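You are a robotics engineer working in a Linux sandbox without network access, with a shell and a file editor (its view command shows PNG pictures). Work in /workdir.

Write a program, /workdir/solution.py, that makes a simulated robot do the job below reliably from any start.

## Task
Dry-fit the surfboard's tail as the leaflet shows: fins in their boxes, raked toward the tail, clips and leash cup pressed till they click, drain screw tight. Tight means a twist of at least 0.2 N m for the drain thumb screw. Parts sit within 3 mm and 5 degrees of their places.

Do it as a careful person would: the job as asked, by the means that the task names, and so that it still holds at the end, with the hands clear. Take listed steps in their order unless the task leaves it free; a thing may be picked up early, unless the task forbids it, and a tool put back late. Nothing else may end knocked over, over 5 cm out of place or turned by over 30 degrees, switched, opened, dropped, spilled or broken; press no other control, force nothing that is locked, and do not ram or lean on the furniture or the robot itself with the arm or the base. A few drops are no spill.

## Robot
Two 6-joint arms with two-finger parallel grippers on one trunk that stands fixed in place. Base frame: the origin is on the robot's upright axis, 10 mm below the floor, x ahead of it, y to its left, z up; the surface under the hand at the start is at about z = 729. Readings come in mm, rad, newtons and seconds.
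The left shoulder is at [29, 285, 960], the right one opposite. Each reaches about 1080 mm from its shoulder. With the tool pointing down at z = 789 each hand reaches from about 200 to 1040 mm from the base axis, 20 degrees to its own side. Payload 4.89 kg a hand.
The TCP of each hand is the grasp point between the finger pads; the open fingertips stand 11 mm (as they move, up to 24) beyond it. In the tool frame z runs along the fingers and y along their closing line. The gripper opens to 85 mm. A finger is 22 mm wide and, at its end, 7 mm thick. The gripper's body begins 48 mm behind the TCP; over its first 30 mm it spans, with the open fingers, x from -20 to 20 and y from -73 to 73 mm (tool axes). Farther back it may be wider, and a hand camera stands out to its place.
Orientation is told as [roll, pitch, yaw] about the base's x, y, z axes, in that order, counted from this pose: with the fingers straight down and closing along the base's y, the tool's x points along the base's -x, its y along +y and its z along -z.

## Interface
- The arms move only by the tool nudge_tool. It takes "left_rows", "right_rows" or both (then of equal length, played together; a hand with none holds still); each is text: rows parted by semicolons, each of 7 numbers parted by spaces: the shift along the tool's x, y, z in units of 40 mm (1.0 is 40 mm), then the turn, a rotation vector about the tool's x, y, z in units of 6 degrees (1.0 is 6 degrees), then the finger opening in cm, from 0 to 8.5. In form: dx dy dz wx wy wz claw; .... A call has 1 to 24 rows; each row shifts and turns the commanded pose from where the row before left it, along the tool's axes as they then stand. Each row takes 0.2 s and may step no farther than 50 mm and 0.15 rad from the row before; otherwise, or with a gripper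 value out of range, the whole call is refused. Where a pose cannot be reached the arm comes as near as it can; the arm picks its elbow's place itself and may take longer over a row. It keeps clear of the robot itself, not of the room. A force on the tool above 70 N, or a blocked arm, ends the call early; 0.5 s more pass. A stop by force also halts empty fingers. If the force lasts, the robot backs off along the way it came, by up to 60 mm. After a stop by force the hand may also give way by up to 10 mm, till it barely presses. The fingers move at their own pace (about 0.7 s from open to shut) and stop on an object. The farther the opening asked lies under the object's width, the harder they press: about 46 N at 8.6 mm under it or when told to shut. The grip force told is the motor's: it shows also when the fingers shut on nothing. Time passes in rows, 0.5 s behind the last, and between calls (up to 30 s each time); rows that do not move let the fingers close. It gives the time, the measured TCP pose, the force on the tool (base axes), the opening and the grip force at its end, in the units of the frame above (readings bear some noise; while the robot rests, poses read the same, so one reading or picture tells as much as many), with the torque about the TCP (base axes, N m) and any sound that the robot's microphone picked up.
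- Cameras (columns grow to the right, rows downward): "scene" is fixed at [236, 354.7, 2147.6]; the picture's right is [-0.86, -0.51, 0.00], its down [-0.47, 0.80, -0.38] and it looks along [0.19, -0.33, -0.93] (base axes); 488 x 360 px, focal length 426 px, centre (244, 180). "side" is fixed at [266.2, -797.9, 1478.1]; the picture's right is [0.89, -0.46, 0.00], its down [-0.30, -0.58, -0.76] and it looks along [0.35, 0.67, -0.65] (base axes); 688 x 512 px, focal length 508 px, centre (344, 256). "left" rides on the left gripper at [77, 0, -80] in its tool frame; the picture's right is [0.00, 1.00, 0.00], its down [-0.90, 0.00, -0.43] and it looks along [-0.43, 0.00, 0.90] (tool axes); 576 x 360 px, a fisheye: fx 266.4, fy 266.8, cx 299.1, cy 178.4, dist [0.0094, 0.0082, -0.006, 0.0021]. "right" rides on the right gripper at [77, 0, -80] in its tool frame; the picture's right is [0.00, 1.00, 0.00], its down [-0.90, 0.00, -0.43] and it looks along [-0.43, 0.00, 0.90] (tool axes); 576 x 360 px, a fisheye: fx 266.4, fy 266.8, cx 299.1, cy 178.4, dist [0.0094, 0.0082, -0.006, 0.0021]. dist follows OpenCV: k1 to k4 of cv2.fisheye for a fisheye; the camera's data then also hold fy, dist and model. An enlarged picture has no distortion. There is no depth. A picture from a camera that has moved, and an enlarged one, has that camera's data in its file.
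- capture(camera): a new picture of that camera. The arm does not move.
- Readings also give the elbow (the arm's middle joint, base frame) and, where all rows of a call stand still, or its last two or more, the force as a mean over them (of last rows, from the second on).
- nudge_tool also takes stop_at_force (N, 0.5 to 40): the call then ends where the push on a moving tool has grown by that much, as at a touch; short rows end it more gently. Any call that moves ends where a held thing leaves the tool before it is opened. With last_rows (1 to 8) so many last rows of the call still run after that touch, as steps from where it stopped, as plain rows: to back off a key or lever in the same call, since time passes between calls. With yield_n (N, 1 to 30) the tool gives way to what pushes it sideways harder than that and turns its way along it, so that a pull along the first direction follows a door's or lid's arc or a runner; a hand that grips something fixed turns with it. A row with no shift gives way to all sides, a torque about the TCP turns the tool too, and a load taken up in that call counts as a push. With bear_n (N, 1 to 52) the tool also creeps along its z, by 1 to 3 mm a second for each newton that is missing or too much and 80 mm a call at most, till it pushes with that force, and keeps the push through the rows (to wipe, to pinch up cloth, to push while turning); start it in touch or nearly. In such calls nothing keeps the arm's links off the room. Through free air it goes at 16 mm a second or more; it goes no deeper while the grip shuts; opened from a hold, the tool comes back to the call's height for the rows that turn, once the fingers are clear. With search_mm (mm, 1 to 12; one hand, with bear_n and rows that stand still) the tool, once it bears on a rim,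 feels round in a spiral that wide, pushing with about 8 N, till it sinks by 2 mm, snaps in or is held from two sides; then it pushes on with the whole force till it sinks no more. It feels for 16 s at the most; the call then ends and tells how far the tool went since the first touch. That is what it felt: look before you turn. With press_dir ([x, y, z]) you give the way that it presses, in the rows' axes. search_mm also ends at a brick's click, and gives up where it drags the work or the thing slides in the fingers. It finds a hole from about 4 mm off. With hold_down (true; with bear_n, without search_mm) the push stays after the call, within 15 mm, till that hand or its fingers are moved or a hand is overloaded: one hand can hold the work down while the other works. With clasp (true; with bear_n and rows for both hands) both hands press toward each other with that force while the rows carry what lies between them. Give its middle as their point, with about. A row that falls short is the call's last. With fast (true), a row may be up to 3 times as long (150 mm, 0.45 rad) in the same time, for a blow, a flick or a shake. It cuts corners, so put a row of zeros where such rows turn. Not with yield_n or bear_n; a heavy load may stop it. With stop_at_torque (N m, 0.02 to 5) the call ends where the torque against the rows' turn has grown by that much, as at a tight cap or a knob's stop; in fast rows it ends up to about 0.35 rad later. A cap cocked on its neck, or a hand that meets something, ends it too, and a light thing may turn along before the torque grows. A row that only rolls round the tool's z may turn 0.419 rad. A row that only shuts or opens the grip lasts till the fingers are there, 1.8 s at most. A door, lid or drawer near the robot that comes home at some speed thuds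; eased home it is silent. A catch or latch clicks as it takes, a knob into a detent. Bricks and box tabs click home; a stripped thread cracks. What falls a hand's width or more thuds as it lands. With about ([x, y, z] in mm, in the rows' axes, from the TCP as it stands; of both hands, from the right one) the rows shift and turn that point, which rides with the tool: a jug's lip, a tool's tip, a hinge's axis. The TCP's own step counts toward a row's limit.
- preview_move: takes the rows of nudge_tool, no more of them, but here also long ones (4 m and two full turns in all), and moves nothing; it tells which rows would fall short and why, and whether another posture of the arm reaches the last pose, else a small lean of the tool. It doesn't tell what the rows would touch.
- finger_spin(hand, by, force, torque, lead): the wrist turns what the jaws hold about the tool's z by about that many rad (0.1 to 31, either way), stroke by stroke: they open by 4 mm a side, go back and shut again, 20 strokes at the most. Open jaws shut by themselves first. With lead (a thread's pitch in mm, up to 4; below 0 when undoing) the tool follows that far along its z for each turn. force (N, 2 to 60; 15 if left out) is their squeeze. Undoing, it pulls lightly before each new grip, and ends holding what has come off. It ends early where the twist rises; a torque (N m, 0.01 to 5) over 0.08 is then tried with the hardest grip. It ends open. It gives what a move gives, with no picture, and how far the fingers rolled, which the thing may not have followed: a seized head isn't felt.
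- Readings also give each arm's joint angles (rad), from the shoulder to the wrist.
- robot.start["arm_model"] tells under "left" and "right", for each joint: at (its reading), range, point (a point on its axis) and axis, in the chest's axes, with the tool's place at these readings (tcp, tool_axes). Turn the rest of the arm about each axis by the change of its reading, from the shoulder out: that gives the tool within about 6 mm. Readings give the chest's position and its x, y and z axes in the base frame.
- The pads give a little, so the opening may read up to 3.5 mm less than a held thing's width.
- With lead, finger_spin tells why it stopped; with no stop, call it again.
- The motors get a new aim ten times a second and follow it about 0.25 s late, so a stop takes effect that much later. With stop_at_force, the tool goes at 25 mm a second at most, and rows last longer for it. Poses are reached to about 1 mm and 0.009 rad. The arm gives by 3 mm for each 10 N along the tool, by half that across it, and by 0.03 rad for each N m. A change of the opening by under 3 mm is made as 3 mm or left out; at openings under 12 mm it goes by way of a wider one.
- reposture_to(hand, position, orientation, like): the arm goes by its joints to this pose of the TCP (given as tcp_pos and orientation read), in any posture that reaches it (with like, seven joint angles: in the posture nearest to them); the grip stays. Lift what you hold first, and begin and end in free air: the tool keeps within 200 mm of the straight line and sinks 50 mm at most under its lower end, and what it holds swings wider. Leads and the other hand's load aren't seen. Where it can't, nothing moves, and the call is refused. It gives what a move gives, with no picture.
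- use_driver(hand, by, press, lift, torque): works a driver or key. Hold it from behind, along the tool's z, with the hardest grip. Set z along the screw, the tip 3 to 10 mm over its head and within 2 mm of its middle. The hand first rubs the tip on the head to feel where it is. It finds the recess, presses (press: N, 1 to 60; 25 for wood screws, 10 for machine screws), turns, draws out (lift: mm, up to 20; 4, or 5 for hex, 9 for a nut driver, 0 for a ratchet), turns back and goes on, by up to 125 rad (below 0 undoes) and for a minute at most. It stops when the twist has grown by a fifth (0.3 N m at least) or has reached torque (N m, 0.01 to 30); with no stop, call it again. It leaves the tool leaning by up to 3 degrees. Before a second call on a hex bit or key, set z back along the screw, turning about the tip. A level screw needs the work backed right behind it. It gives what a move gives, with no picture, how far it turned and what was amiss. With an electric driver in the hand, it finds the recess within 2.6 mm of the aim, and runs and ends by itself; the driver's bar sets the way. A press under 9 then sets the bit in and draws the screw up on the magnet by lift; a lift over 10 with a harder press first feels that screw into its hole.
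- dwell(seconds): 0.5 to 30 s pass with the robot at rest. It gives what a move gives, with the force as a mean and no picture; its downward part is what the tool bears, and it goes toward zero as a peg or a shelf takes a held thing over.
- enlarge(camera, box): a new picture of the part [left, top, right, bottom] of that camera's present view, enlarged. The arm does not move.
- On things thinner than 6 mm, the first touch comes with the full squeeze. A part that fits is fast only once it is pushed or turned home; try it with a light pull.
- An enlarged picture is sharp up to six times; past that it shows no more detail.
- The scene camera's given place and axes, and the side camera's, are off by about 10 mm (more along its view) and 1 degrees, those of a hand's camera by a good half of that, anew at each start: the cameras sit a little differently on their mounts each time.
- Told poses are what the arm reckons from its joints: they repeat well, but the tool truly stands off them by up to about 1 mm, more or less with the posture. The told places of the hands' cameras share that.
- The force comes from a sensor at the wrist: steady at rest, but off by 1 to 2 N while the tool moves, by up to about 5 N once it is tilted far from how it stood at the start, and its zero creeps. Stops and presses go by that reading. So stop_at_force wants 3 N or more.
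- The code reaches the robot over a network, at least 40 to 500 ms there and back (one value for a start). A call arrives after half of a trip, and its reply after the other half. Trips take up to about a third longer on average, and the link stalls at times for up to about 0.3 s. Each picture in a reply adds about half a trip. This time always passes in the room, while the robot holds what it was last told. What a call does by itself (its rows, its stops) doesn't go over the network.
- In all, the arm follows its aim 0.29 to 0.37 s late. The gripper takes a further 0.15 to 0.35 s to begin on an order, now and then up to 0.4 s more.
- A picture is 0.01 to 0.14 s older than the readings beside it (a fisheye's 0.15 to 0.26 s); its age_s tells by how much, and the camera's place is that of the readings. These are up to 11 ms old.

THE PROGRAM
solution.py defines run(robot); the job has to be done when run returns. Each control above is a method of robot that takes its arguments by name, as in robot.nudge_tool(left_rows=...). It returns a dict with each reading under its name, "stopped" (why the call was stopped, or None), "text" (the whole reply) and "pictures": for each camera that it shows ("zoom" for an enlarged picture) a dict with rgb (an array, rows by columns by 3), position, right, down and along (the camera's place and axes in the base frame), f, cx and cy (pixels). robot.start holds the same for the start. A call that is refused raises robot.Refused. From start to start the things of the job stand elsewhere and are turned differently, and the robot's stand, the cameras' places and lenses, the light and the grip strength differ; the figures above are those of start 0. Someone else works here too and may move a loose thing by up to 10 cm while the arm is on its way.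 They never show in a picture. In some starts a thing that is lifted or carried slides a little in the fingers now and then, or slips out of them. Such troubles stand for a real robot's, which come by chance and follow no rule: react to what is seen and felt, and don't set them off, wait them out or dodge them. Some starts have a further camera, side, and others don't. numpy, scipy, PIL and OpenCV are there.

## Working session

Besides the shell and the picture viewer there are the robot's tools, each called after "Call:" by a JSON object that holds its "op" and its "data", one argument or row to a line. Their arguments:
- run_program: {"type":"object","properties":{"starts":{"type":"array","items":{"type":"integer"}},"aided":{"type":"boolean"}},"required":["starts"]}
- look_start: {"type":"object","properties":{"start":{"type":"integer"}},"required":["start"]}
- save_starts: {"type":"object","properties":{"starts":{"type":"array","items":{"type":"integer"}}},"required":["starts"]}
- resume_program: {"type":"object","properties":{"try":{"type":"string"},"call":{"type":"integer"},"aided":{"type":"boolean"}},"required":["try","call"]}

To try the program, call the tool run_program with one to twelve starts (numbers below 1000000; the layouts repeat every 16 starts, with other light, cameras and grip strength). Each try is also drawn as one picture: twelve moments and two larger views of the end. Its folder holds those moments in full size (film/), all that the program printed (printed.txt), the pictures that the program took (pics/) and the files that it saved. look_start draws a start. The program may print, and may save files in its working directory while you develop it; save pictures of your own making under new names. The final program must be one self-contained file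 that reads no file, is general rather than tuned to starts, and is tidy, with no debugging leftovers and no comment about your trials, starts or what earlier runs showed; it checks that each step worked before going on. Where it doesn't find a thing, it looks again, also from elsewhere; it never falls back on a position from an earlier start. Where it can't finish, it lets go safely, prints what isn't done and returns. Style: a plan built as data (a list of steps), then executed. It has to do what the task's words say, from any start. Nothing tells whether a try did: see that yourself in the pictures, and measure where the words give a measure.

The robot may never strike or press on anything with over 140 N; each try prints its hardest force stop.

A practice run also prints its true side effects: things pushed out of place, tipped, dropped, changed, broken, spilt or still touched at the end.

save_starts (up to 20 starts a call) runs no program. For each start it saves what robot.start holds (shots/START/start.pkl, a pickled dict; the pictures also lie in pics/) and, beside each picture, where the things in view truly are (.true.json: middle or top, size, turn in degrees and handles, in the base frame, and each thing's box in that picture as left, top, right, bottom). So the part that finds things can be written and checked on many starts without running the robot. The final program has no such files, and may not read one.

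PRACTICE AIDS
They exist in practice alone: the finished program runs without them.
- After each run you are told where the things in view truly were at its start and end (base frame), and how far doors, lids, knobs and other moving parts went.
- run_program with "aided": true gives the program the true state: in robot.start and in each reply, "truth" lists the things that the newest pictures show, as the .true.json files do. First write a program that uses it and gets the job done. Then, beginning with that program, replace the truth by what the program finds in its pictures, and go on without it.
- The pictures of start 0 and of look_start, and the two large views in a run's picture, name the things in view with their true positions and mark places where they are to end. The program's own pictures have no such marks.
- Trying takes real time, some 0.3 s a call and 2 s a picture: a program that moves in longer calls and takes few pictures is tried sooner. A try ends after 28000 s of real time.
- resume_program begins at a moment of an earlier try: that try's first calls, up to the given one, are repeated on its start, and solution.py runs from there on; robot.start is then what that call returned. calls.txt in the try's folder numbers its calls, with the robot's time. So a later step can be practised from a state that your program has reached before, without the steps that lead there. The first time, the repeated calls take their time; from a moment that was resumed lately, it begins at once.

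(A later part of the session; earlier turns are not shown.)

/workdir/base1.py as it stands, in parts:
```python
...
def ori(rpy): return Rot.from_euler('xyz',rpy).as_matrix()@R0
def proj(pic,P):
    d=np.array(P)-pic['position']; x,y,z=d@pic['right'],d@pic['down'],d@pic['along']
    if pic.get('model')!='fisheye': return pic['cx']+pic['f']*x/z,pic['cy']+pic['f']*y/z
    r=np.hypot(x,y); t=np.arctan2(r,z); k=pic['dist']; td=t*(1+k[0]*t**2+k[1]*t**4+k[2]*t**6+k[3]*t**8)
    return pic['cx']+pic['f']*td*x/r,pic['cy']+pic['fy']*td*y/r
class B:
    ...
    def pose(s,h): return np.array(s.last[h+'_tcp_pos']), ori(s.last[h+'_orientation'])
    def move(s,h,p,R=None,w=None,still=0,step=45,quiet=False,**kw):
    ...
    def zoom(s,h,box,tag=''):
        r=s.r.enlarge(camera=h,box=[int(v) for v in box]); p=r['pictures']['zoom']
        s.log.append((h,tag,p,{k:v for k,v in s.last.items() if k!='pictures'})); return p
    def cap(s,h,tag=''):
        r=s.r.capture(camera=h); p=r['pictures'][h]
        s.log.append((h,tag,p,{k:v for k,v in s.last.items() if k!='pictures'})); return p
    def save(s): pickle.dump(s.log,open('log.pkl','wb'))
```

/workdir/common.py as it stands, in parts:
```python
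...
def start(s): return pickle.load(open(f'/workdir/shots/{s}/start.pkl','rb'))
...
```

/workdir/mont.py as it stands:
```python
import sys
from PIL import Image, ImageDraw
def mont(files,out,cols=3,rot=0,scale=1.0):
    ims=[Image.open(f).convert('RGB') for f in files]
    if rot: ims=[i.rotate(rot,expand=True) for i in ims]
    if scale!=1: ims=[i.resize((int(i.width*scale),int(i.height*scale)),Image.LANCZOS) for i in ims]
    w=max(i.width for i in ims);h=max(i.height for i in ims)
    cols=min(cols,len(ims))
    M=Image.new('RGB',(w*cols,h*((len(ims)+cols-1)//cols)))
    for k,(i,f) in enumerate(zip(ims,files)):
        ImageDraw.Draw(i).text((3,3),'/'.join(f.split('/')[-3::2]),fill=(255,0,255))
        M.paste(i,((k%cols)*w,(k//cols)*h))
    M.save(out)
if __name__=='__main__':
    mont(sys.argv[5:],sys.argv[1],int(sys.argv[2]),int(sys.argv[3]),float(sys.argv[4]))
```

```bash
cd /workdir; python3 - <<'EOF'
import pickle,numpy as np
from base1 import *
L=pickle.load(open('runs/005_start0/log.pkl','rb'))
for hh in ('left','right'):
  o=[]
  for h,t,p,l in L:
    if h!=hh: continue
    R=ori(l[h+'_orientation']); A=np.stack([p['right'],p['down'],p['along']],1)
    o.append(np.r_[R.T@(p['position']-l[h+'_tcp_pos']),(R.T@A).T.ravel()*1000])
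  print(np.mean(o,0),np.std(o,0))
print({k:v for k,v in L[1][2].items() if k!='rgb'})
EOF
cat base1.py > solution.py; cat >> solution.py <<'EOF'
def run(robot):
    b=B(robot); h='right'
    def view(h,T,yaw,tilt,dist,rad,tag):
        R=Rot.from_euler('z',yaw).as_matrix()@ori([0,tilt,0])
        ray=R@np.array([-0.3,0,0.954])
        cam=np.array(T)-ray*dist
        b.move(h,cam-R@np.array([77,0,-80]),R,still=2,quiet=True)
        r=266*rad/dist
        b.zoom(h,[299-r,141-r,299+r,141+r],tag)
    def show(tag,dz,rad,off=0):
        b.move(h,[*b.cmd[h][0][:2],1060],quiet=True)
        for yaw in (0,-np.pi/2):
            b.move(h,[600-off,-100,1000+dz],ori([0,0,yaw]),still=2)
            p=b.cap('left',tag+'_full'); u,v=proj(p,[600,-100,1000]); r=266*rad/220
            b.zoom('left',[u-r,v-r,u+r,v+r],tag+'_held')
        b.cap(h,tag+'_ownfull'); b.zoom(h,[210,170,390,350],tag+'_own')
    def pick(p,yaw,w0,w1,tag,dz,rad,off=0):
        R=ori([0,0,np.radians(yaw)])
        b.move(h,[*p[:2],1060],R,w=w0,quiet=True)
        b.move(h,np.array(p)+[0,0,40],still=1,quiet=True)
        b.move(h,p,stop_at_force=8)
        b.move(h,p,w=w1,still=2); print(tag,b.last['right_grasp_force'])
        b.move(h,np.array(p)+[0,0,40],step=5,still=2)
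        show(tag,dz,rad,off)
        b.move(h,[*b.cmd[h][0][:2],1060],quiet=True)
        b.move(h,[*p[:2],1060],R,quiet=True)
        b.move(h,np.array(p)+[0,0,40],still=1,quiet=True)
        b.move(h,p,stop_at_force=5)
        if b.last['stopped']: b.cmd[h]=b.pose(h)
        b.move(h,b.cmd[h][0],w=w0,still=1,quiet=True)
        b.move(h,[*p[:2],1060],quiet=True)
    b.move('left',[600,50,1010],Rot.from_euler('z',-np.pi/2).as_matrix()@ori([0,-1.0,0]))
    b.move('left',[600,300,1010])
    for T,tag,rad in (([717,-176,754],'long',100),([652,-201,754],'med',90),([582,-120,754],'short',80),([534,-110,754],'collar',30),([523,-5,754],'cup',35),([453,-192,765],'screw',35),([445,-244,765],'clip',35)):
        for yaw,tilt in ((-0.17,0.3),(1.4,-0.3)):
            view(h,T,yaw,tilt,260,rad,tag)
    b.move(h,[*b.cmd[h][0][:2],1060],quiet=True)
    view(h,[665,-400,760],-1.9,0,330,140,'rack')
    view(h,[563,-380,760],-1.9,0,260,60,'rack')
    view(h,[640,-420,780],-0.33,0,380,140,'rack')
    b.move(h,[600,-350,1060],ori([0,0,0]),quiet=True)
    b.move('left',[600,30,1010])
    pick([445,-244,765-10+24],-99,3.0,0.8,'clip',20,35)
    pick([453.2,-192.6,765-9+24],-99,4.5,2.0,'screw',20,35)
    def along(c,d): return [c[0]+d*np.cos(np.radians(71)),c[1]+d*np.sin(np.radians(71))]
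    pick([*along([563,-405],10),825],-109,3.0,0,'small',20,100)
    pick([*along([665,-442],10),840],-109,3.0,0,'large',25,110)
    pick([*along([767,-476],10),870],-109,3.0,0,'keel',35,130)
    b.save()
EOF
```

```text
[  76.27    0.69  -79.04    0.05 1000.     -0.75 -902.58   -0.29 -430.51 -430.5     0.68  902.58] [0.21 0.17 0.2  0.78 0.04 1.18 0.47 0.8  0.98 0.99 1.16 0.46]
[  76.12   -0.06  -80.98   -0.15  999.99   -0.48 -902.66   -0.37 -430.37 -430.36    0.37  902.66] [0.32 0.22 0.3  0.83 0.05 1.06 0.51 0.72 1.08 1.06 1.12 0.52]
{'position': array([ 678.5,  130.1, 1178.5]), 'right': array([0., 1., 0.]), 'down': array([ 0.99, -0.  ,  0.15]), 'along': array([ 0.15,  0.  , -0.99]), 'f': 465.1, 'cx': 285.5, 'cy': 383.8, 'age_s': 0.238}
```

Call:
{"op": "run_program", "data": {
  "starts": [0]
}}

```text
start 0: the program crashed; ended at 226 s after 128 calls; force stops 2, the hardest at 136 N; side effects: none; picture: runs/007_start0/film.png
truly, at the start (base frame, mm): long fin box middle [717.0, -176.0, 742.0], turned -99.0 degrees; keel fin middle [767.0, -476.0, 829.0], turned 71.0 degrees; short fin box middle [582.0, -120.0, 742.0], turned -104.0 degrees; small side fin middle [563.0, -405.0, 799.0], turned 71.0 degrees; short fin box middle [836.0, -208.0, 742.0], turned -103.0 degrees; small side fin middle [614.0, -423.0, 799.0], turned 71.0 degrees; medium fin box middle [777.0, -218.0, 742.0], turned -95.0 degrees; large side fin middle [665.0, -442.0, 809.0], turned 71.0 degrees; medium fin box middle [652.0, -201.0, 742.0], turned -106.0 degrees; large side fin middle [716.0, -460.0, 809.0], turned 71.0 degrees; drain collar middle [534.0, -110.0, 742.0], turned -125.0 degrees; lock clip middle [412.0, -450.0, 752.0], turned -99.0 degrees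; lock clip middle [421.0, -399.0, 752.0], turned -99.0 degrees; lock clip middle [429.0, -347.0, 752.0], turned -99.0 degrees; lock clip middle [437.0, -296.0, 752.0], turned -99.0 degrees; lock clip middle [445.0, -244.0, 752.0], turned -99.0 degrees
truly, at the end (base frame, mm): long fin box middle [717.0, -176.0, 742.0], turned -99.0 degrees; keel fin middle [734.0, -475.0, 829.0], turned 84.0 degrees; short fin box middle [582.0, -120.0, 742.0], turned -104.0 degrees; small side fin middle [511.0, -453.0, 798.0], turned 84.0 degrees; short fin box middle [836.0, -208.0, 742.0], turned -103.0 degrees; small side fin middle [572.0, -458.0, 799.0], turned 84.0 degrees; medium fin box middle [777.0, -218.0, 742.0], turned -95.0 degrees; large side fin middle [626.0, -465.0, 809.0], turned 84.0 degrees; medium fin box middle [652.0, -201.0, 742.0], turned -106.0 degrees; large side fin middle [670.0, -471.0, 809.0], turned 84.0 degrees; drain collar middle [534.0, -110.0, 742.0], turned -125.0 degrees; lock clip middle [412.0, -450.0, 752.0], turned -99.0 degrees; lock clip middle [421.0, -399.0, 752.0], turned -99.0 degrees; lock clip middle [429.0, -347.0, 752.0], turned -99.0 degrees; lock clip middle [437.0, -296.0, 752.0], turned -99.0 degrees; lock clip middle [445.0, -244.0, 752.0], turned -99.0 degrees
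err [-1.7 -1.8 -1.1] [  5.03 -10.99   5.03] None [0.3, -0.2, 0.2] 0.0
164.1 right [ 600. -100. 1020.] err [-1.7 -1.8 -1.1] [ 3.03 -8.99  6.78] None [0.1, 0.0, 0.0] 0.0
172.7 right [ 566.26 -395.54  825.  ] err [ 0.34 -1.26 -2.6 ] [ 7.87 -4.81  3.4 ] None [0.2, 0.2, 0.1] 0.0
182.2 right [ 668.26 -432.54  840.  ] err [ 1.14 -0.56  4.5 ] [ 7.54 -5.75  3.4 ] stopped in row 1 (right hand): the force on the tool changed by as much as was asked; the commanded pose now lies on the row's line, as far along as the tool got [-0.1, 0.4, 1.4] 30.0
184.1 right [ 668.26 -432.54  840.  ] err [ 0.74 -0.96  4.5 ] [ 7.54 -5.75  3.4 ] None [0.4, 0.2, 0.2] 0.0
large 36.8
186.9 right [ 668.26 -432.54  880.  ] err [ 0.24 -0.96  4.6 ] [ 7.54 -5.75  3.4 ] None [-0.2, 0.2, -0.7] 0.0
192.6 right [ 600. -100. 1025.] err [-1.9 -1.8  5.6] [ 2.   -6.    0.01] None [0.0, -0.3, -0.1] 0.0
196.6 right [ 600. -100. 1025.] err [-2.  -2.   5.9] [ 7.01 -4.99  3.78] None [0.1, 0.2, -0.1] 0.0
205.2 right [ 668.26 -432.54  840.  ] err [ 0.34 -0.56  4.3 ] [ 9.43 -6.41  1.39] None [0.4, -0.1, 0.1] 0.0
214.6 right [ 770.26 -466.54  870.  ] err [0.24 0.04 4.9 ] [ 9.43 -6.41  1.39] None [0.2, 0.1, 0.1] 30.0
216.6 right [ 770.26 -466.54  870.  ] err [ 0.54 -0.86  5.  ] [ 9.43 -6.41  1.39] None [0.5, -0.3, 0.1] 0.0
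keel 36.7
219.5 right [ 770.26 -466.54  910.  ] err [ 0.54 -0.66  5.3 ] [ 9.43 -6.41  1.39] None [0.0, 0.0, -0.1] 0.0
225.1 right [ 600. -100. 1035.] err [-2.4 -2.1  5.4] [ 3.03 -9.99  7.01] None [0.0, 0.2, 0.2] 0.0
Traceback (most recent call last):
  File "solution.py", line 86, in run
    pick([*along([767,-476],10),870],-109,3.0,0,'keel',35,130)
    ~~~~^^^^^^^^^^^^^^^^^^^^^^^^^^^^^^^^^^^^^^^^^^^^^^^^^^^^^^
  File "solution.py", line 62, in pick
    show(tag,dz,rad,off)
    ~~~~^^^^^^^^^^^^^^^^
  File "solution.py", line 53, in show
    b.zoom('left',[u-r,v-r,u+r,v+r],tag+'_held')
    ~~~~~~^^^^^^^^^^^^^^^^^^^^^^^^^^^^^^^^^^^^^^
  File "solution.py", line 33, in zoom
    r=s.r.enlarge(camera=h,box=[int(v) for v in box]); p=r['pictures']['zoom']
Refused: 382 is not a number from 0 to 360
```

```bash
cd /workdir; D=$(ls -d runs/* | tail -1); cut -c1-220 $D/printed.txt | head -20; F=($(ls $D/pics/*zoom.png)); python3 mont.py v/a.png 6 180 0.55 ${F[@]:0:17}; python3 mont.py v/b.png 6 180 0.55 ${F[@]:17}
```

```text
3.4 left [ 600.   50. 1010.] err [0.4 0.1 0.3] [-4.    1.07  3.11] None [0.2, -1.1, 1.4] 85.1
5.5 left [ 600.  300. 1010.] err [ 0.1 -0.6  0.3] [-0.    2.7  -2.41] None [-0.4, -1.2, 0.9] 85.1
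70.0 left [ 600.   30. 1010.] err [-0.4 -0.5 -0.2] [ 4.99  3.81 -2.08] None [0.3, 0.0, 1.1] 85.1
78.5 right [ 445. -244.  779.] err [212.2 -51.  -47.9] [ 170.92 -230.11 3074.43] stopped in row 1 (right hand): the force on the tool passed its limit at 136 N (the readings are from after the stop); the commanded pose i
84.8 right [ 445. -244.  779.] err [212.8 -51.6 -43.1] [ 162.35 -222.38 3070.8 ] None [-6.9, -4.3, 22.8] 54.7
clip 20.6
86.5 right [ 445. -244.  819.] err [215.5 -54.3 -66.1] [ 162.62 -214.5  3072.95] stopped in row 3 (right hand): the held thing left the tool; the commanded pose is now the measured one [-1.1, -3.0, 21.8] 9.1
90.7 right [ 600. -100. 1020.] err [ -63.8 -312.8 -218. ] [ 183.68 -176.89 2717.21] None [2.7, 1.5, 1.9] 8.4
94.8 right [ 600. -100. 1020.] err [ -63.6 -312.2 -219. ] [ 186.38 -172.1  2716.04] None [1.5, -1.3, 0.0] 8.0
101.4 right [ 445. -244.  779.] err [290.9 -94.8 -26.1] [ 163.46 -143.65 2713.45] stopped in row 1 (right hand): the force on the tool changed by as much as was asked; the commanded pose now lies on the row's line, as fa
115.2 right [ 453.2 -192.6  780. ] err [ 0.  -0.7 -1.4] [ 6.13 -6.03 -0.14] None [-0.1, 0.3, 0.5] 45.6
117.9 right [ 453.2 -192.6  780. ] err [ 0.  -0.7 -1.4] [ 6.81 -8.17 -0.15] None [0.2, 0.2, 0.3] 27.7
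screw 27.6
120.7 right [ 453.2 -192.6  820. ] err [ 0.  -0.9 -1.7] [ 6.81 -8.17 -0.15] None [0.2, 0.1, -0.1] 27.7
126.6 right [ 600. -100. 1020.] err [-1.2 -1.3 -0.1] [12.   -9.    0.05] None [0.0, -0.5, -0.1] 27.7
130.7 right [ 600. -100. 1020.] err [-1.  -1.2 -0.5] [ 4.   -7.   -0.22] None [0.3, 0.2, -0.1] 27.7
139.0 right [ 453.2 -192.6  780. ] err [-0.2 -0.4 -1.3] [ 6.45 -4.05  3.87] None [-0.5, 0.3, 1.8] 27.7
149.4 right [ 566.26 -395.54  825.  ] err [-0.26 -0.76 -1.9 ] [10.05 -7.68  1.38] None [0.1, 0.1, 0.2] 30.4
151.4 right [ 566.26 -395.54  825.  ] err [-0.26 -0.76 -1.9 ] [10.05 -7.68  1.38] None [0.0, 0.0, 0.2] 0.0
small 32.9
```

```bash
cd /workdir; D=runs/007_start0; sed -n 36,50p $D/calls.txt; sed -n 4p $D/printed.txt; python3 mont.py v/c.png 4 0 0.8 $D/film/0[2-9]*; python3 -c "
import json,glob
for f in sorted(glob.glob('$D/pics/*zoom.json'))[:18]:
    d=json.load(open(f)); print(f[-14:],d['position'],d['right'])"
```

```text
36 66.5 s nudge_tool
37 66.7 s enlarge
38 67.8 s nudge_tool
39 70.0 s nudge_tool
40 73.4 s nudge_tool
41 77.0 s nudge_tool
42 78.5 s nudge_tool
43 84.8 s nudge_tool
44 86.5 s nudge_tool
45 87.7 s nudge_tool
46 90.7 s nudge_tool
47 90.9 s capture
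48 91.1 s enlarge
49 94.8 s nudge_tool
50 95.0 s capture
78.5 right [ 445. -244.  779.] err [212.2 -51.  -47.9] [ 170.92 -230.11 3074.43] stopped in row 1 (right hand): the force on the tool passed its limit at 136 N (the readings are from after the stop); the commanded pose is now the measured one [-4.3, -0.7, 14.8] 61.2
/005_zoom.json [716.3, -176.0, 1014.6] [0.1716, 0.9852, -0.002]
/008_zoom.json [692.0, -321.1, 969.8] [-0.9852, 0.1715, -0.0022]
/010_zoom.json [652.1, -200.9, 1014.4] [0.1668, 0.986, -0.004]
/013_zoom.json [626.0, -346.3, 969.7] [-0.985, 0.1725, -0.0033]
/015_zoom.json [581.8, -120.8, 1014.0] [0.1669, 0.986, 0.003]
/018_zoom.json [556.5, -265.6, 969.1] [-0.9851, 0.1719, -0.0025]
/020_zoom.json [533.4, -110.0, 1014.4] [0.1669, 0.986, -0.003]
/023_zoom.json [508.9, -255.4, 968.7] [-0.9857, 0.1687, -0.0031]
/025_zoom.json [523.0, -5.6, 1014.2] [0.167, 0.9859, 0.0003]
/028_zoom.json [497.6, -149.7, 968.9] [-0.9848, 0.1739, -0.0045]
/030_zoom.json [452.8, -191.6, 1025.3] [0.1721, 0.9851, -0.0031]
/033_zoom.json [427.5, -337.3, 979.7] [-0.9849, 0.1732, -0.0024]
/035_zoom.json [444.0, -244.2, 1024.7] [0.1718, 0.9851, 0.0002]
/038_zoom.json [419.8, -389.1, 979.4] [-0.985, 0.1731, -0.0018]
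/041_zoom.json [634.7, -367.5, 1095.0] [-0.2733, -0.9528, -0.1322]
/044_zoom.json [621.2, -249.6, 1048.2] [-0.2739, -0.9526, -0.1322]
/046_zoom.json [622.2, -240.5, 1069.2] [-0.0547, -0.9856, -0.1601]
/061_zoom.json [600.5, 137.2, 988.7] [1.0, -0.0033, -0.0023]
```

View /workdir/v/a.png

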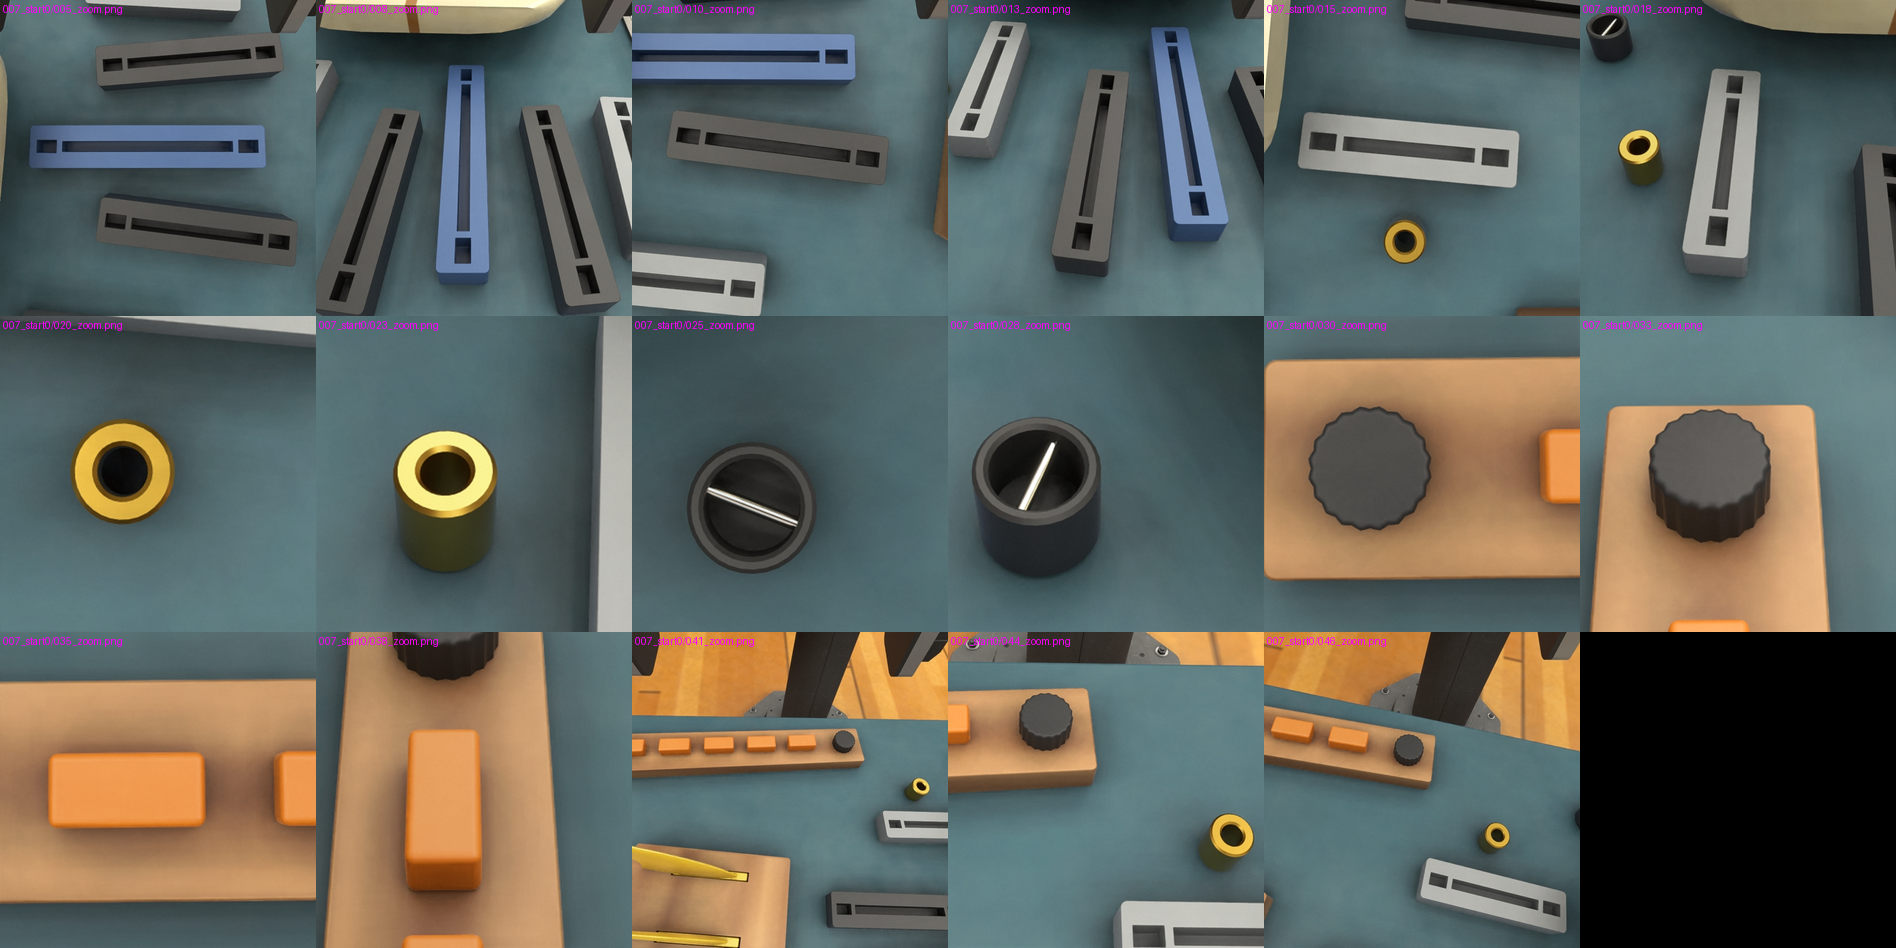

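View /workdir/v/b.png

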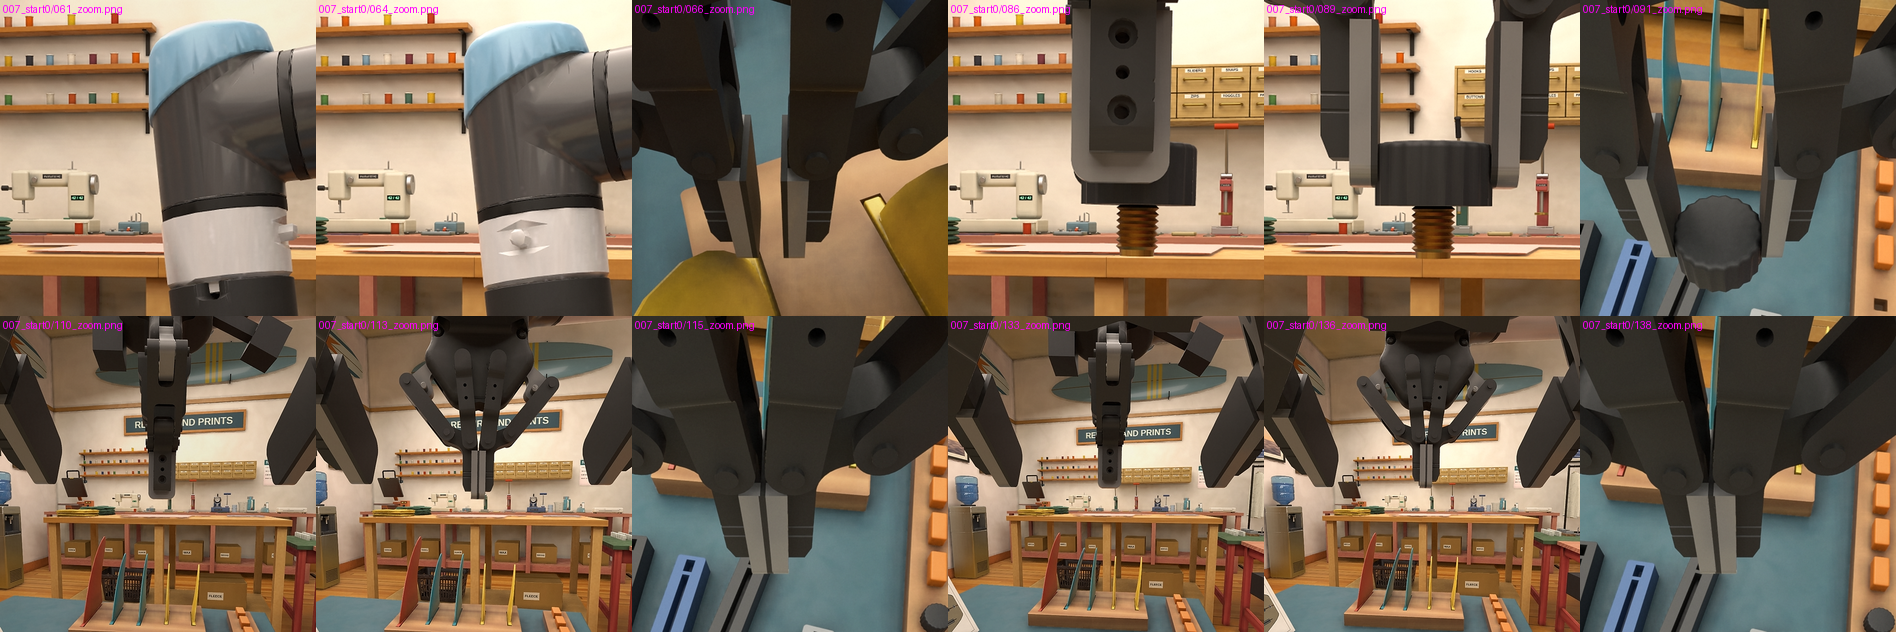

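```bash
cd /workdir; mkdir -p src; cat > src/a_geom.py <<'EOF'
"""Dry-fit a five-fin surfboard tail with a two-armed robot.

Lengths are in mm, angles in rad, forces in N.  A pose is a 4 x 4 matrix.
"""
import itertools
from dataclasses import dataclass, field

import cv2
import numpy as np
from scipy.ndimage import gaussian_filter1d
from scipy.optimize import least_squares
from scipy.spatial.transform import Rotation

HANDS = ("left", "right")
OTHER = {"left": "right", "right": "left"}
SIDE = {"left": 1.0, "right": -1.0}
UP = np.array([0.0, 0.0, 1.0])


class Setback(Exception):
    """An action did not have the effect that was expected of it."""


# ---------------------------------------------------------------- geometry

def pose(place=(0, 0, 0), turn=(0, 0, 0)):
    T = np.eye(4)
    T[:3, :3] = cv2.Rodrigues(np.array(turn, float))[0]
    T[:3, 3] = place
    return T


def shift(x=0.0, y=0.0, z=0.0):
    T = np.eye(4)
    T[:3, 3] = x, y, z
    return T


def upright(place, yaw):
    return pose(place, (0, 0, yaw))


def inv(T):
    out = np.eye(4)
    out[:3, :3] = T[:3, :3].T
    out[:3, 3] = -T[:3, :3].T @ T[:3, 3]
    return out


def apply(T, points):
    return np.asarray(points, float) @ T[:3, :3].T + T[:3, 3]


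def turn_of(T):
    return Rotation.from_matrix(T[:3, :3]).as_rotvec()


def yaw_of(T):
    return np.arctan2(T[1, 0], T[0, 0])


def tilt_of(T):
    return np.arccos(np.clip(T[2, 2], -1, 1))


def wrap(angle, period=2 * np.pi):
    return (angle + period / 2) % period - period / 2


def unit(v):
    return v / (np.linalg.norm(v, axis=-1, keepdims=True) + 1e-12)


def gap(A, B):
    """Distance and angle between two poses."""
    return np.linalg.norm(A[:3, 3] - B[:3, 3]), np.linalg.norm(turn_of(inv(A) @ B))


def swing(a, b):
    """Rotation vector of the shortest turn that takes direction a to direction b."""
    axis = np.cross(a, b)
    return unit(axis) * np.arctan2(np.linalg.norm(axis), np.dot(a, b))


DOWN = np.diag([-1.0, 1.0, -1.0, 1.0])


def tool(place, yaw=0.0, pitch=0.0, roll=0.0):
    """Tool pose: fingers down, pitched about the closing line, rolled, and turned by yaw."""
    return upright(place, yaw) @ pose(turn=(roll, 0, 0)) @ pose(turn=(0, pitch, 0)) @ DOWN


def split(T):
    """A tool pose as six numbers (place, lean, yaw) that can be blended without winding up the wrist."""
    lean = swing(-UP, T[:3, 2])
    return np.r_[T[:3, 3], lean[:2], yaw_of(pose(turn=-lean) @ T @ DOWN)]


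def join(v):
    return pose(v[:3], (v[3], v[4], 0)) @ upright((0, 0, 0), v[5]) @ DOWN


def between(A, B, step, turn=0.13):
    """Tool poses from A (left out) to B, at most step and turn apart."""
    a, b = split(A), split(B)
    d = b - a
    n = int(max(1, np.ceil(np.linalg.norm(d[:3]) / step),
                np.ceil((np.linalg.norm(d[3:5]) + abs(d[5])) / turn)))
    return [join(a + d * k / n) for k in range(1, n + 1)]

EOF
cat > src/c_arm.py <<'EOF'

# -------------------------------------------------------------------- arms

TIP = 24.0                      # how far the nearly shut fingertips stand beyond the TCP
EYE = np.array([77.0, 0.0, -80.0])


class Arm:
    """One arm: its reach, its readings and its moves."""

    def __init__(self, robot, hand):
        self.robot, self.hand = robot, hand
        self.reply = robot.start
        self.aim = self.pose
        self.opening = min(self.width, 85.0)
        model = robot.start["arm_model"][hand]
        point, axis = np.array(model["point"]), np.array(model["axis"])
        self.base = point[0] + robot.start["chest position"]
        self.span = sum(np.linalg.norm(np.cross(point[j] - point[i], axis[1])) for i, j in ((1, 3), (3, 4)))
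        self.offset = (point[5] - point[0]) @ axis[1]
        self.wrist = abs((point[6] - point[5]) @ axis[5])
        self.length = abs((model["tcp"] - point[5]) @ axis[6])

    def read(self, name):
        return self.reply[f"{self.hand}_{name}"]

    @property
    def pose(self):
        turn = Rotation.from_euler("xyz", self.read("orientation")).as_rotvec()
        return pose(self.read("tcp_pos"), turn) @ DOWN

    @property
    def width(self):
        return self.read("width")

    @property
    def force(self):
        return np.array(self.read("contact_force"))

    def wrist_points(self, T):
        """The three wrist joints' places with the tool at T, from the hand inward."""
        outer = T[:3, 3] - self.length * T[:3, 2]
        x, y, _ = outer - self.base
        bearing = np.arctan2(y, x) - np.arcsin(np.clip(self.offset / np.hypot(x, y), -1, 1))
        across = np.array([-np.sin(bearing), np.cos(bearing), 0.0])
        middle = outer - self.wrist * unit(np.cross(T[:3, 2], across))
        return np.array([outer, middle, middle - self.offset * across])

    def slack(self, T):
        """How far the arm is from being fully stretched or too tightly folded with the tool at T."""
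        stretch = np.linalg.norm(self.wrist_points(T)[2] - self.base)
        return min(self.span - stretch, stretch - 230.0)

    def call(self, control, **arguments):
        self.reply = getattr(self.robot, control)(**arguments)
        return self.reply

    def play(self, poses, **options):
        """Run the tool through the poses.  Returns why it stopped early, or None."""
        for first in range(0, len(poses), 24):
            rows, aim = [], self.aim
            for T in poses[first:first + 24]:
                step, aim = inv(aim) @ T, T
                numbers = np.r_[step[:3, 3] / 40, np.degrees(turn_of(step)) / 6, self.opening / 10]
                rows.append(" ".join(f"{v:.6f}" for v in numbers))
            reply = self.call("nudge_tool", **{f"{self.hand}_rows": "; ".join(rows)}, **options)
            trouble = reply["stopped"] or next((key for key in reply if "out of reach" in key), None)
            self.aim = aim
            distance, angle = gap(self.pose, aim)
            if trouble or distance > 15 or angle > 0.1:
                self.aim = self.pose
                return trouble or "the tool is off its course"
        return None

    def move(self, *targets, step=40.0, rest=0, **options):
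        """Move through free air; anything that stops the arm is a setback."""
        poses = []
        for A, B in zip((self.aim,) + targets, targets):
            poses += between(A, B, step)
        if min(map(self.slack, poses)) < 0:
            raise Setback(f"the {self.hand} arm cannot reach that far")
        trouble = self.play(poses + poses[-1:] * rest, **options)
        if trouble:
            raise Setback(f"the {self.hand} arm was held up: {trouble}")

    def grip(self, opening):
        self.opening = float(np.clip(opening, 0, 85))
        self.play([self.aim] * 2)

EOF
cat > exp.py <<'EOF'
import pickle
np.set_printoptions(precision=2,suppress=True,linewidth=160)
def proj(pic,P):
    d=np.array(P)-pic['position']; x,y,z=d@pic['right'],d@pic['down'],d@pic['along']
    r=np.hypot(x,y); t=np.arctan2(r,z)
    return pic['cx']+pic['f']*t*x/r,pic['cy']+pic['fy']*t*y/r
def run(robot):
    L,R=Arm(robot,'left'),Arm(robot,'right'); log=[]
    def zoom(h,box,tag):
        p=robot.enlarge(camera=h,box=[int(v) for v in np.clip(box,0,[576,360,576,360])])['pictures']['zoom']; log.append((h,tag,p,R.pose)); pickle.dump(log,open('log.pkl','wb'))
    def view(T,yaw,tilt,dist,rad,tag):
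        A=tool((0,0,0),yaw,tilt); A[:3,3]=np.array(T)-A[:3,:3]@(np.array([-0.3,0,0.954])*dist+EYE)
        R.move(A,rest=2); r=266*rad/dist
        zoom('right',[299-r,141-r,299+r,141+r],tag)
    def show(tag,dz,rad,off):
        for yaw in (0,-np.pi/2):
            R.move(tool([600-off,-100,1000+dz],yaw),rest=2)
            p=robot.capture(camera='left')['pictures']['left']; u,v=proj(p,[600,-100,1000]); r=266*rad/np.linalg.norm(p['position']-[600,-100,1000])
            zoom('left',[u-r,v-r,u+r,v+r],tag+'_held')
        zoom('right',[210,150,390,330],tag+'_own')
    def pick(p,yaw,w0,w1,tag,dz,rad,off=0):
        G=tool(p,np.radians(yaw)); H=tool([*p[:2],1080],np.radians(yaw))
        R.opening=w0; R.move(H,shift(z=40)@G,rest=1); R.move(G,stop_at_force=8)
        R.grip(w1); print(tag,R.width,R.read('grasp_force'),R.force,R.pose[:3,3]-p)
        R.move(shift(z=40)@G,step=5,rest=2); print(R.force); R.move(H)
        show(tag,dz,rad,off)
        R.move(shift(z=1080-R.aim[2,3])@R.aim,H,shift(z=40)@G,rest=1)
        print(R.play(between(R.aim,G,2),stop_at_force=5),R.pose[:3,3]-p)
        R.grip(w0); R.move(H)
    L.move(tool([600,300,1030],-np.pi/2,-1.2))
    view([665,-400,760],-1.9,0,380,140,'rack')
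    view([563,-380,760],-1.9,0,300,60,'rack')
    view([640,-420,780],-0.33,0,380,140,'rack')
    L.move(tool([600,100,1070],-np.pi/2,-1.2))
    pick([445,-244,765-10+24],-99,30,8,'clip',20,35)
    def along(c,d): return [c[0]+d*np.cos(np.radians(71)),c[1]+d*np.sin(np.radians(71))]
    pick([*along([563,-405],15),825],-109,30,0,'small',25,90,10)
    pick([*along([665,-442],15),840],-109,30,0,'large',30,100,10)
    pick([*along([767,-476],15),870],-109,30,0,'keel',40,120,10)
EOF
cat src/a_geom.py src/c_arm.py exp.py > solution.py
```

```text
(no output)
```

Call:
{"op": "run_program", "data": {
  "starts": [0]
}}

```text
start 0: the program ran to its end; ended at 157 s after 72 calls; force stops 0; side effects: none; picture: runs/008_start0/film.png
truly, at the start (base frame, mm): long fin box middle [717.0, -176.0, 742.0], turned -99.0 degrees; keel fin middle [767.0, -476.0, 829.0], turned 71.0 degrees; short fin box middle [582.0, -120.0, 742.0], turned -104.0 degrees; small side fin middle [563.0, -405.0, 799.0], turned 71.0 degrees; short fin box middle [836.0, -208.0, 742.0], turned -103.0 degrees; small side fin middle [614.0, -423.0, 799.0], turned 71.0 degrees; medium fin box middle [777.0, -218.0, 742.0], turned -95.0 degrees; large side fin middle [665.0, -442.0, 809.0], turned 71.0 degrees; medium fin box middle [652.0, -201.0, 742.0], turned -106.0 degrees; large side fin middle [716.0, -460.0, 809.0], turned 71.0 degrees; drain collar middle [534.0, -110.0, 742.0], turned -125.0 degrees; lock clip middle [412.0, -450.0, 752.0], turned -99.0 degrees; lock clip middle [421.0, -399.0, 752.0], turned -99.0 degrees; lock clip middle [429.0, -347.0, 752.0], turned -99.0 degrees; lock clip middle [437.0, -296.0, 752.0], turned -99.0 degrees; lock clip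 middle [445.0, -244.0, 752.0], turned -99.0 degrees
truly, at the end (base frame, mm): long fin box middle [717.0, -176.0, 742.0], turned -99.0 degrees; keel fin middle [756.0, -472.0, 828.0], turned 71.0 degrees; short fin box middle [582.0, -120.0, 742.0], turned -104.0 degrees; small side fin middle [563.0, -405.0, 799.0], turned 71.0 degrees; short fin box middle [836.0, -208.0, 742.0], turned -103.0 degrees; small side fin middle [614.0, -423.0, 799.0], turned 71.0 degrees; medium fin box middle [777.0, -218.0, 742.0], turned -95.0 degrees; large side fin middle [665.0, -442.0, 809.0], turned 71.0 degrees; medium fin box middle [652.0, -201.0, 742.0], turned -106.0 degrees; large side fin middle [716.0, -460.0, 809.0], turned 71.0 degrees; drain collar middle [534.0, -110.0, 742.0], turned -125.0 degrees; lock clip middle [412.0, -450.0, 752.0], turned -99.0 degrees; lock clip middle [421.0, -399.0, 752.0], turned -99.0 degrees; lock clip middle [429.0, -347.0, 752.0], turned -99.0 degrees; lock clip middle [437.0, -296.0, 752.0], turned -99.0 degrees; lock clip middle [445.0, -244.0, 752.0], turned -99.0 degrees
clip 16.3 38.5 [0.  0.  0.9] [ 0.1 -0.2 -0.2]
[0. 0. 0.]
None [ 0.4 -0.1  0. ]
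small 5.3 43.0 [-0.3 -0.2  0.6] [ 0.62 -0.48 -0.2 ]
[-0.1  0.4 -0.5]
None [ 0.82 -0.38 -0.4 ]
large 4.9 43.2 [-0.3  0.1  0.6] [ 1.22 -0.58 -0.4 ]
[ 0.3  0.4 -0.6]
stopped in row 20 (right hand): the force on the tool changed by as much as was asked; the commanded pose now lies on the row's line, as far along as the tool got [ 1.12 -0.08  2.1 ]
keel 4.6 42.4 [0.2 0.2 0.2] [ 0.92  0.42 -0.3 ]
[ 0.3  0.1 -0.8]
None [ 0.92  0.62 -0.4 ]
```

```bash
cd /workdir; D=$(ls -d runs/* | tail -1); python3 mont.py v/a.png 5 180 0.65 $D/pics/*zoom.png
```

```text
(no output)
```

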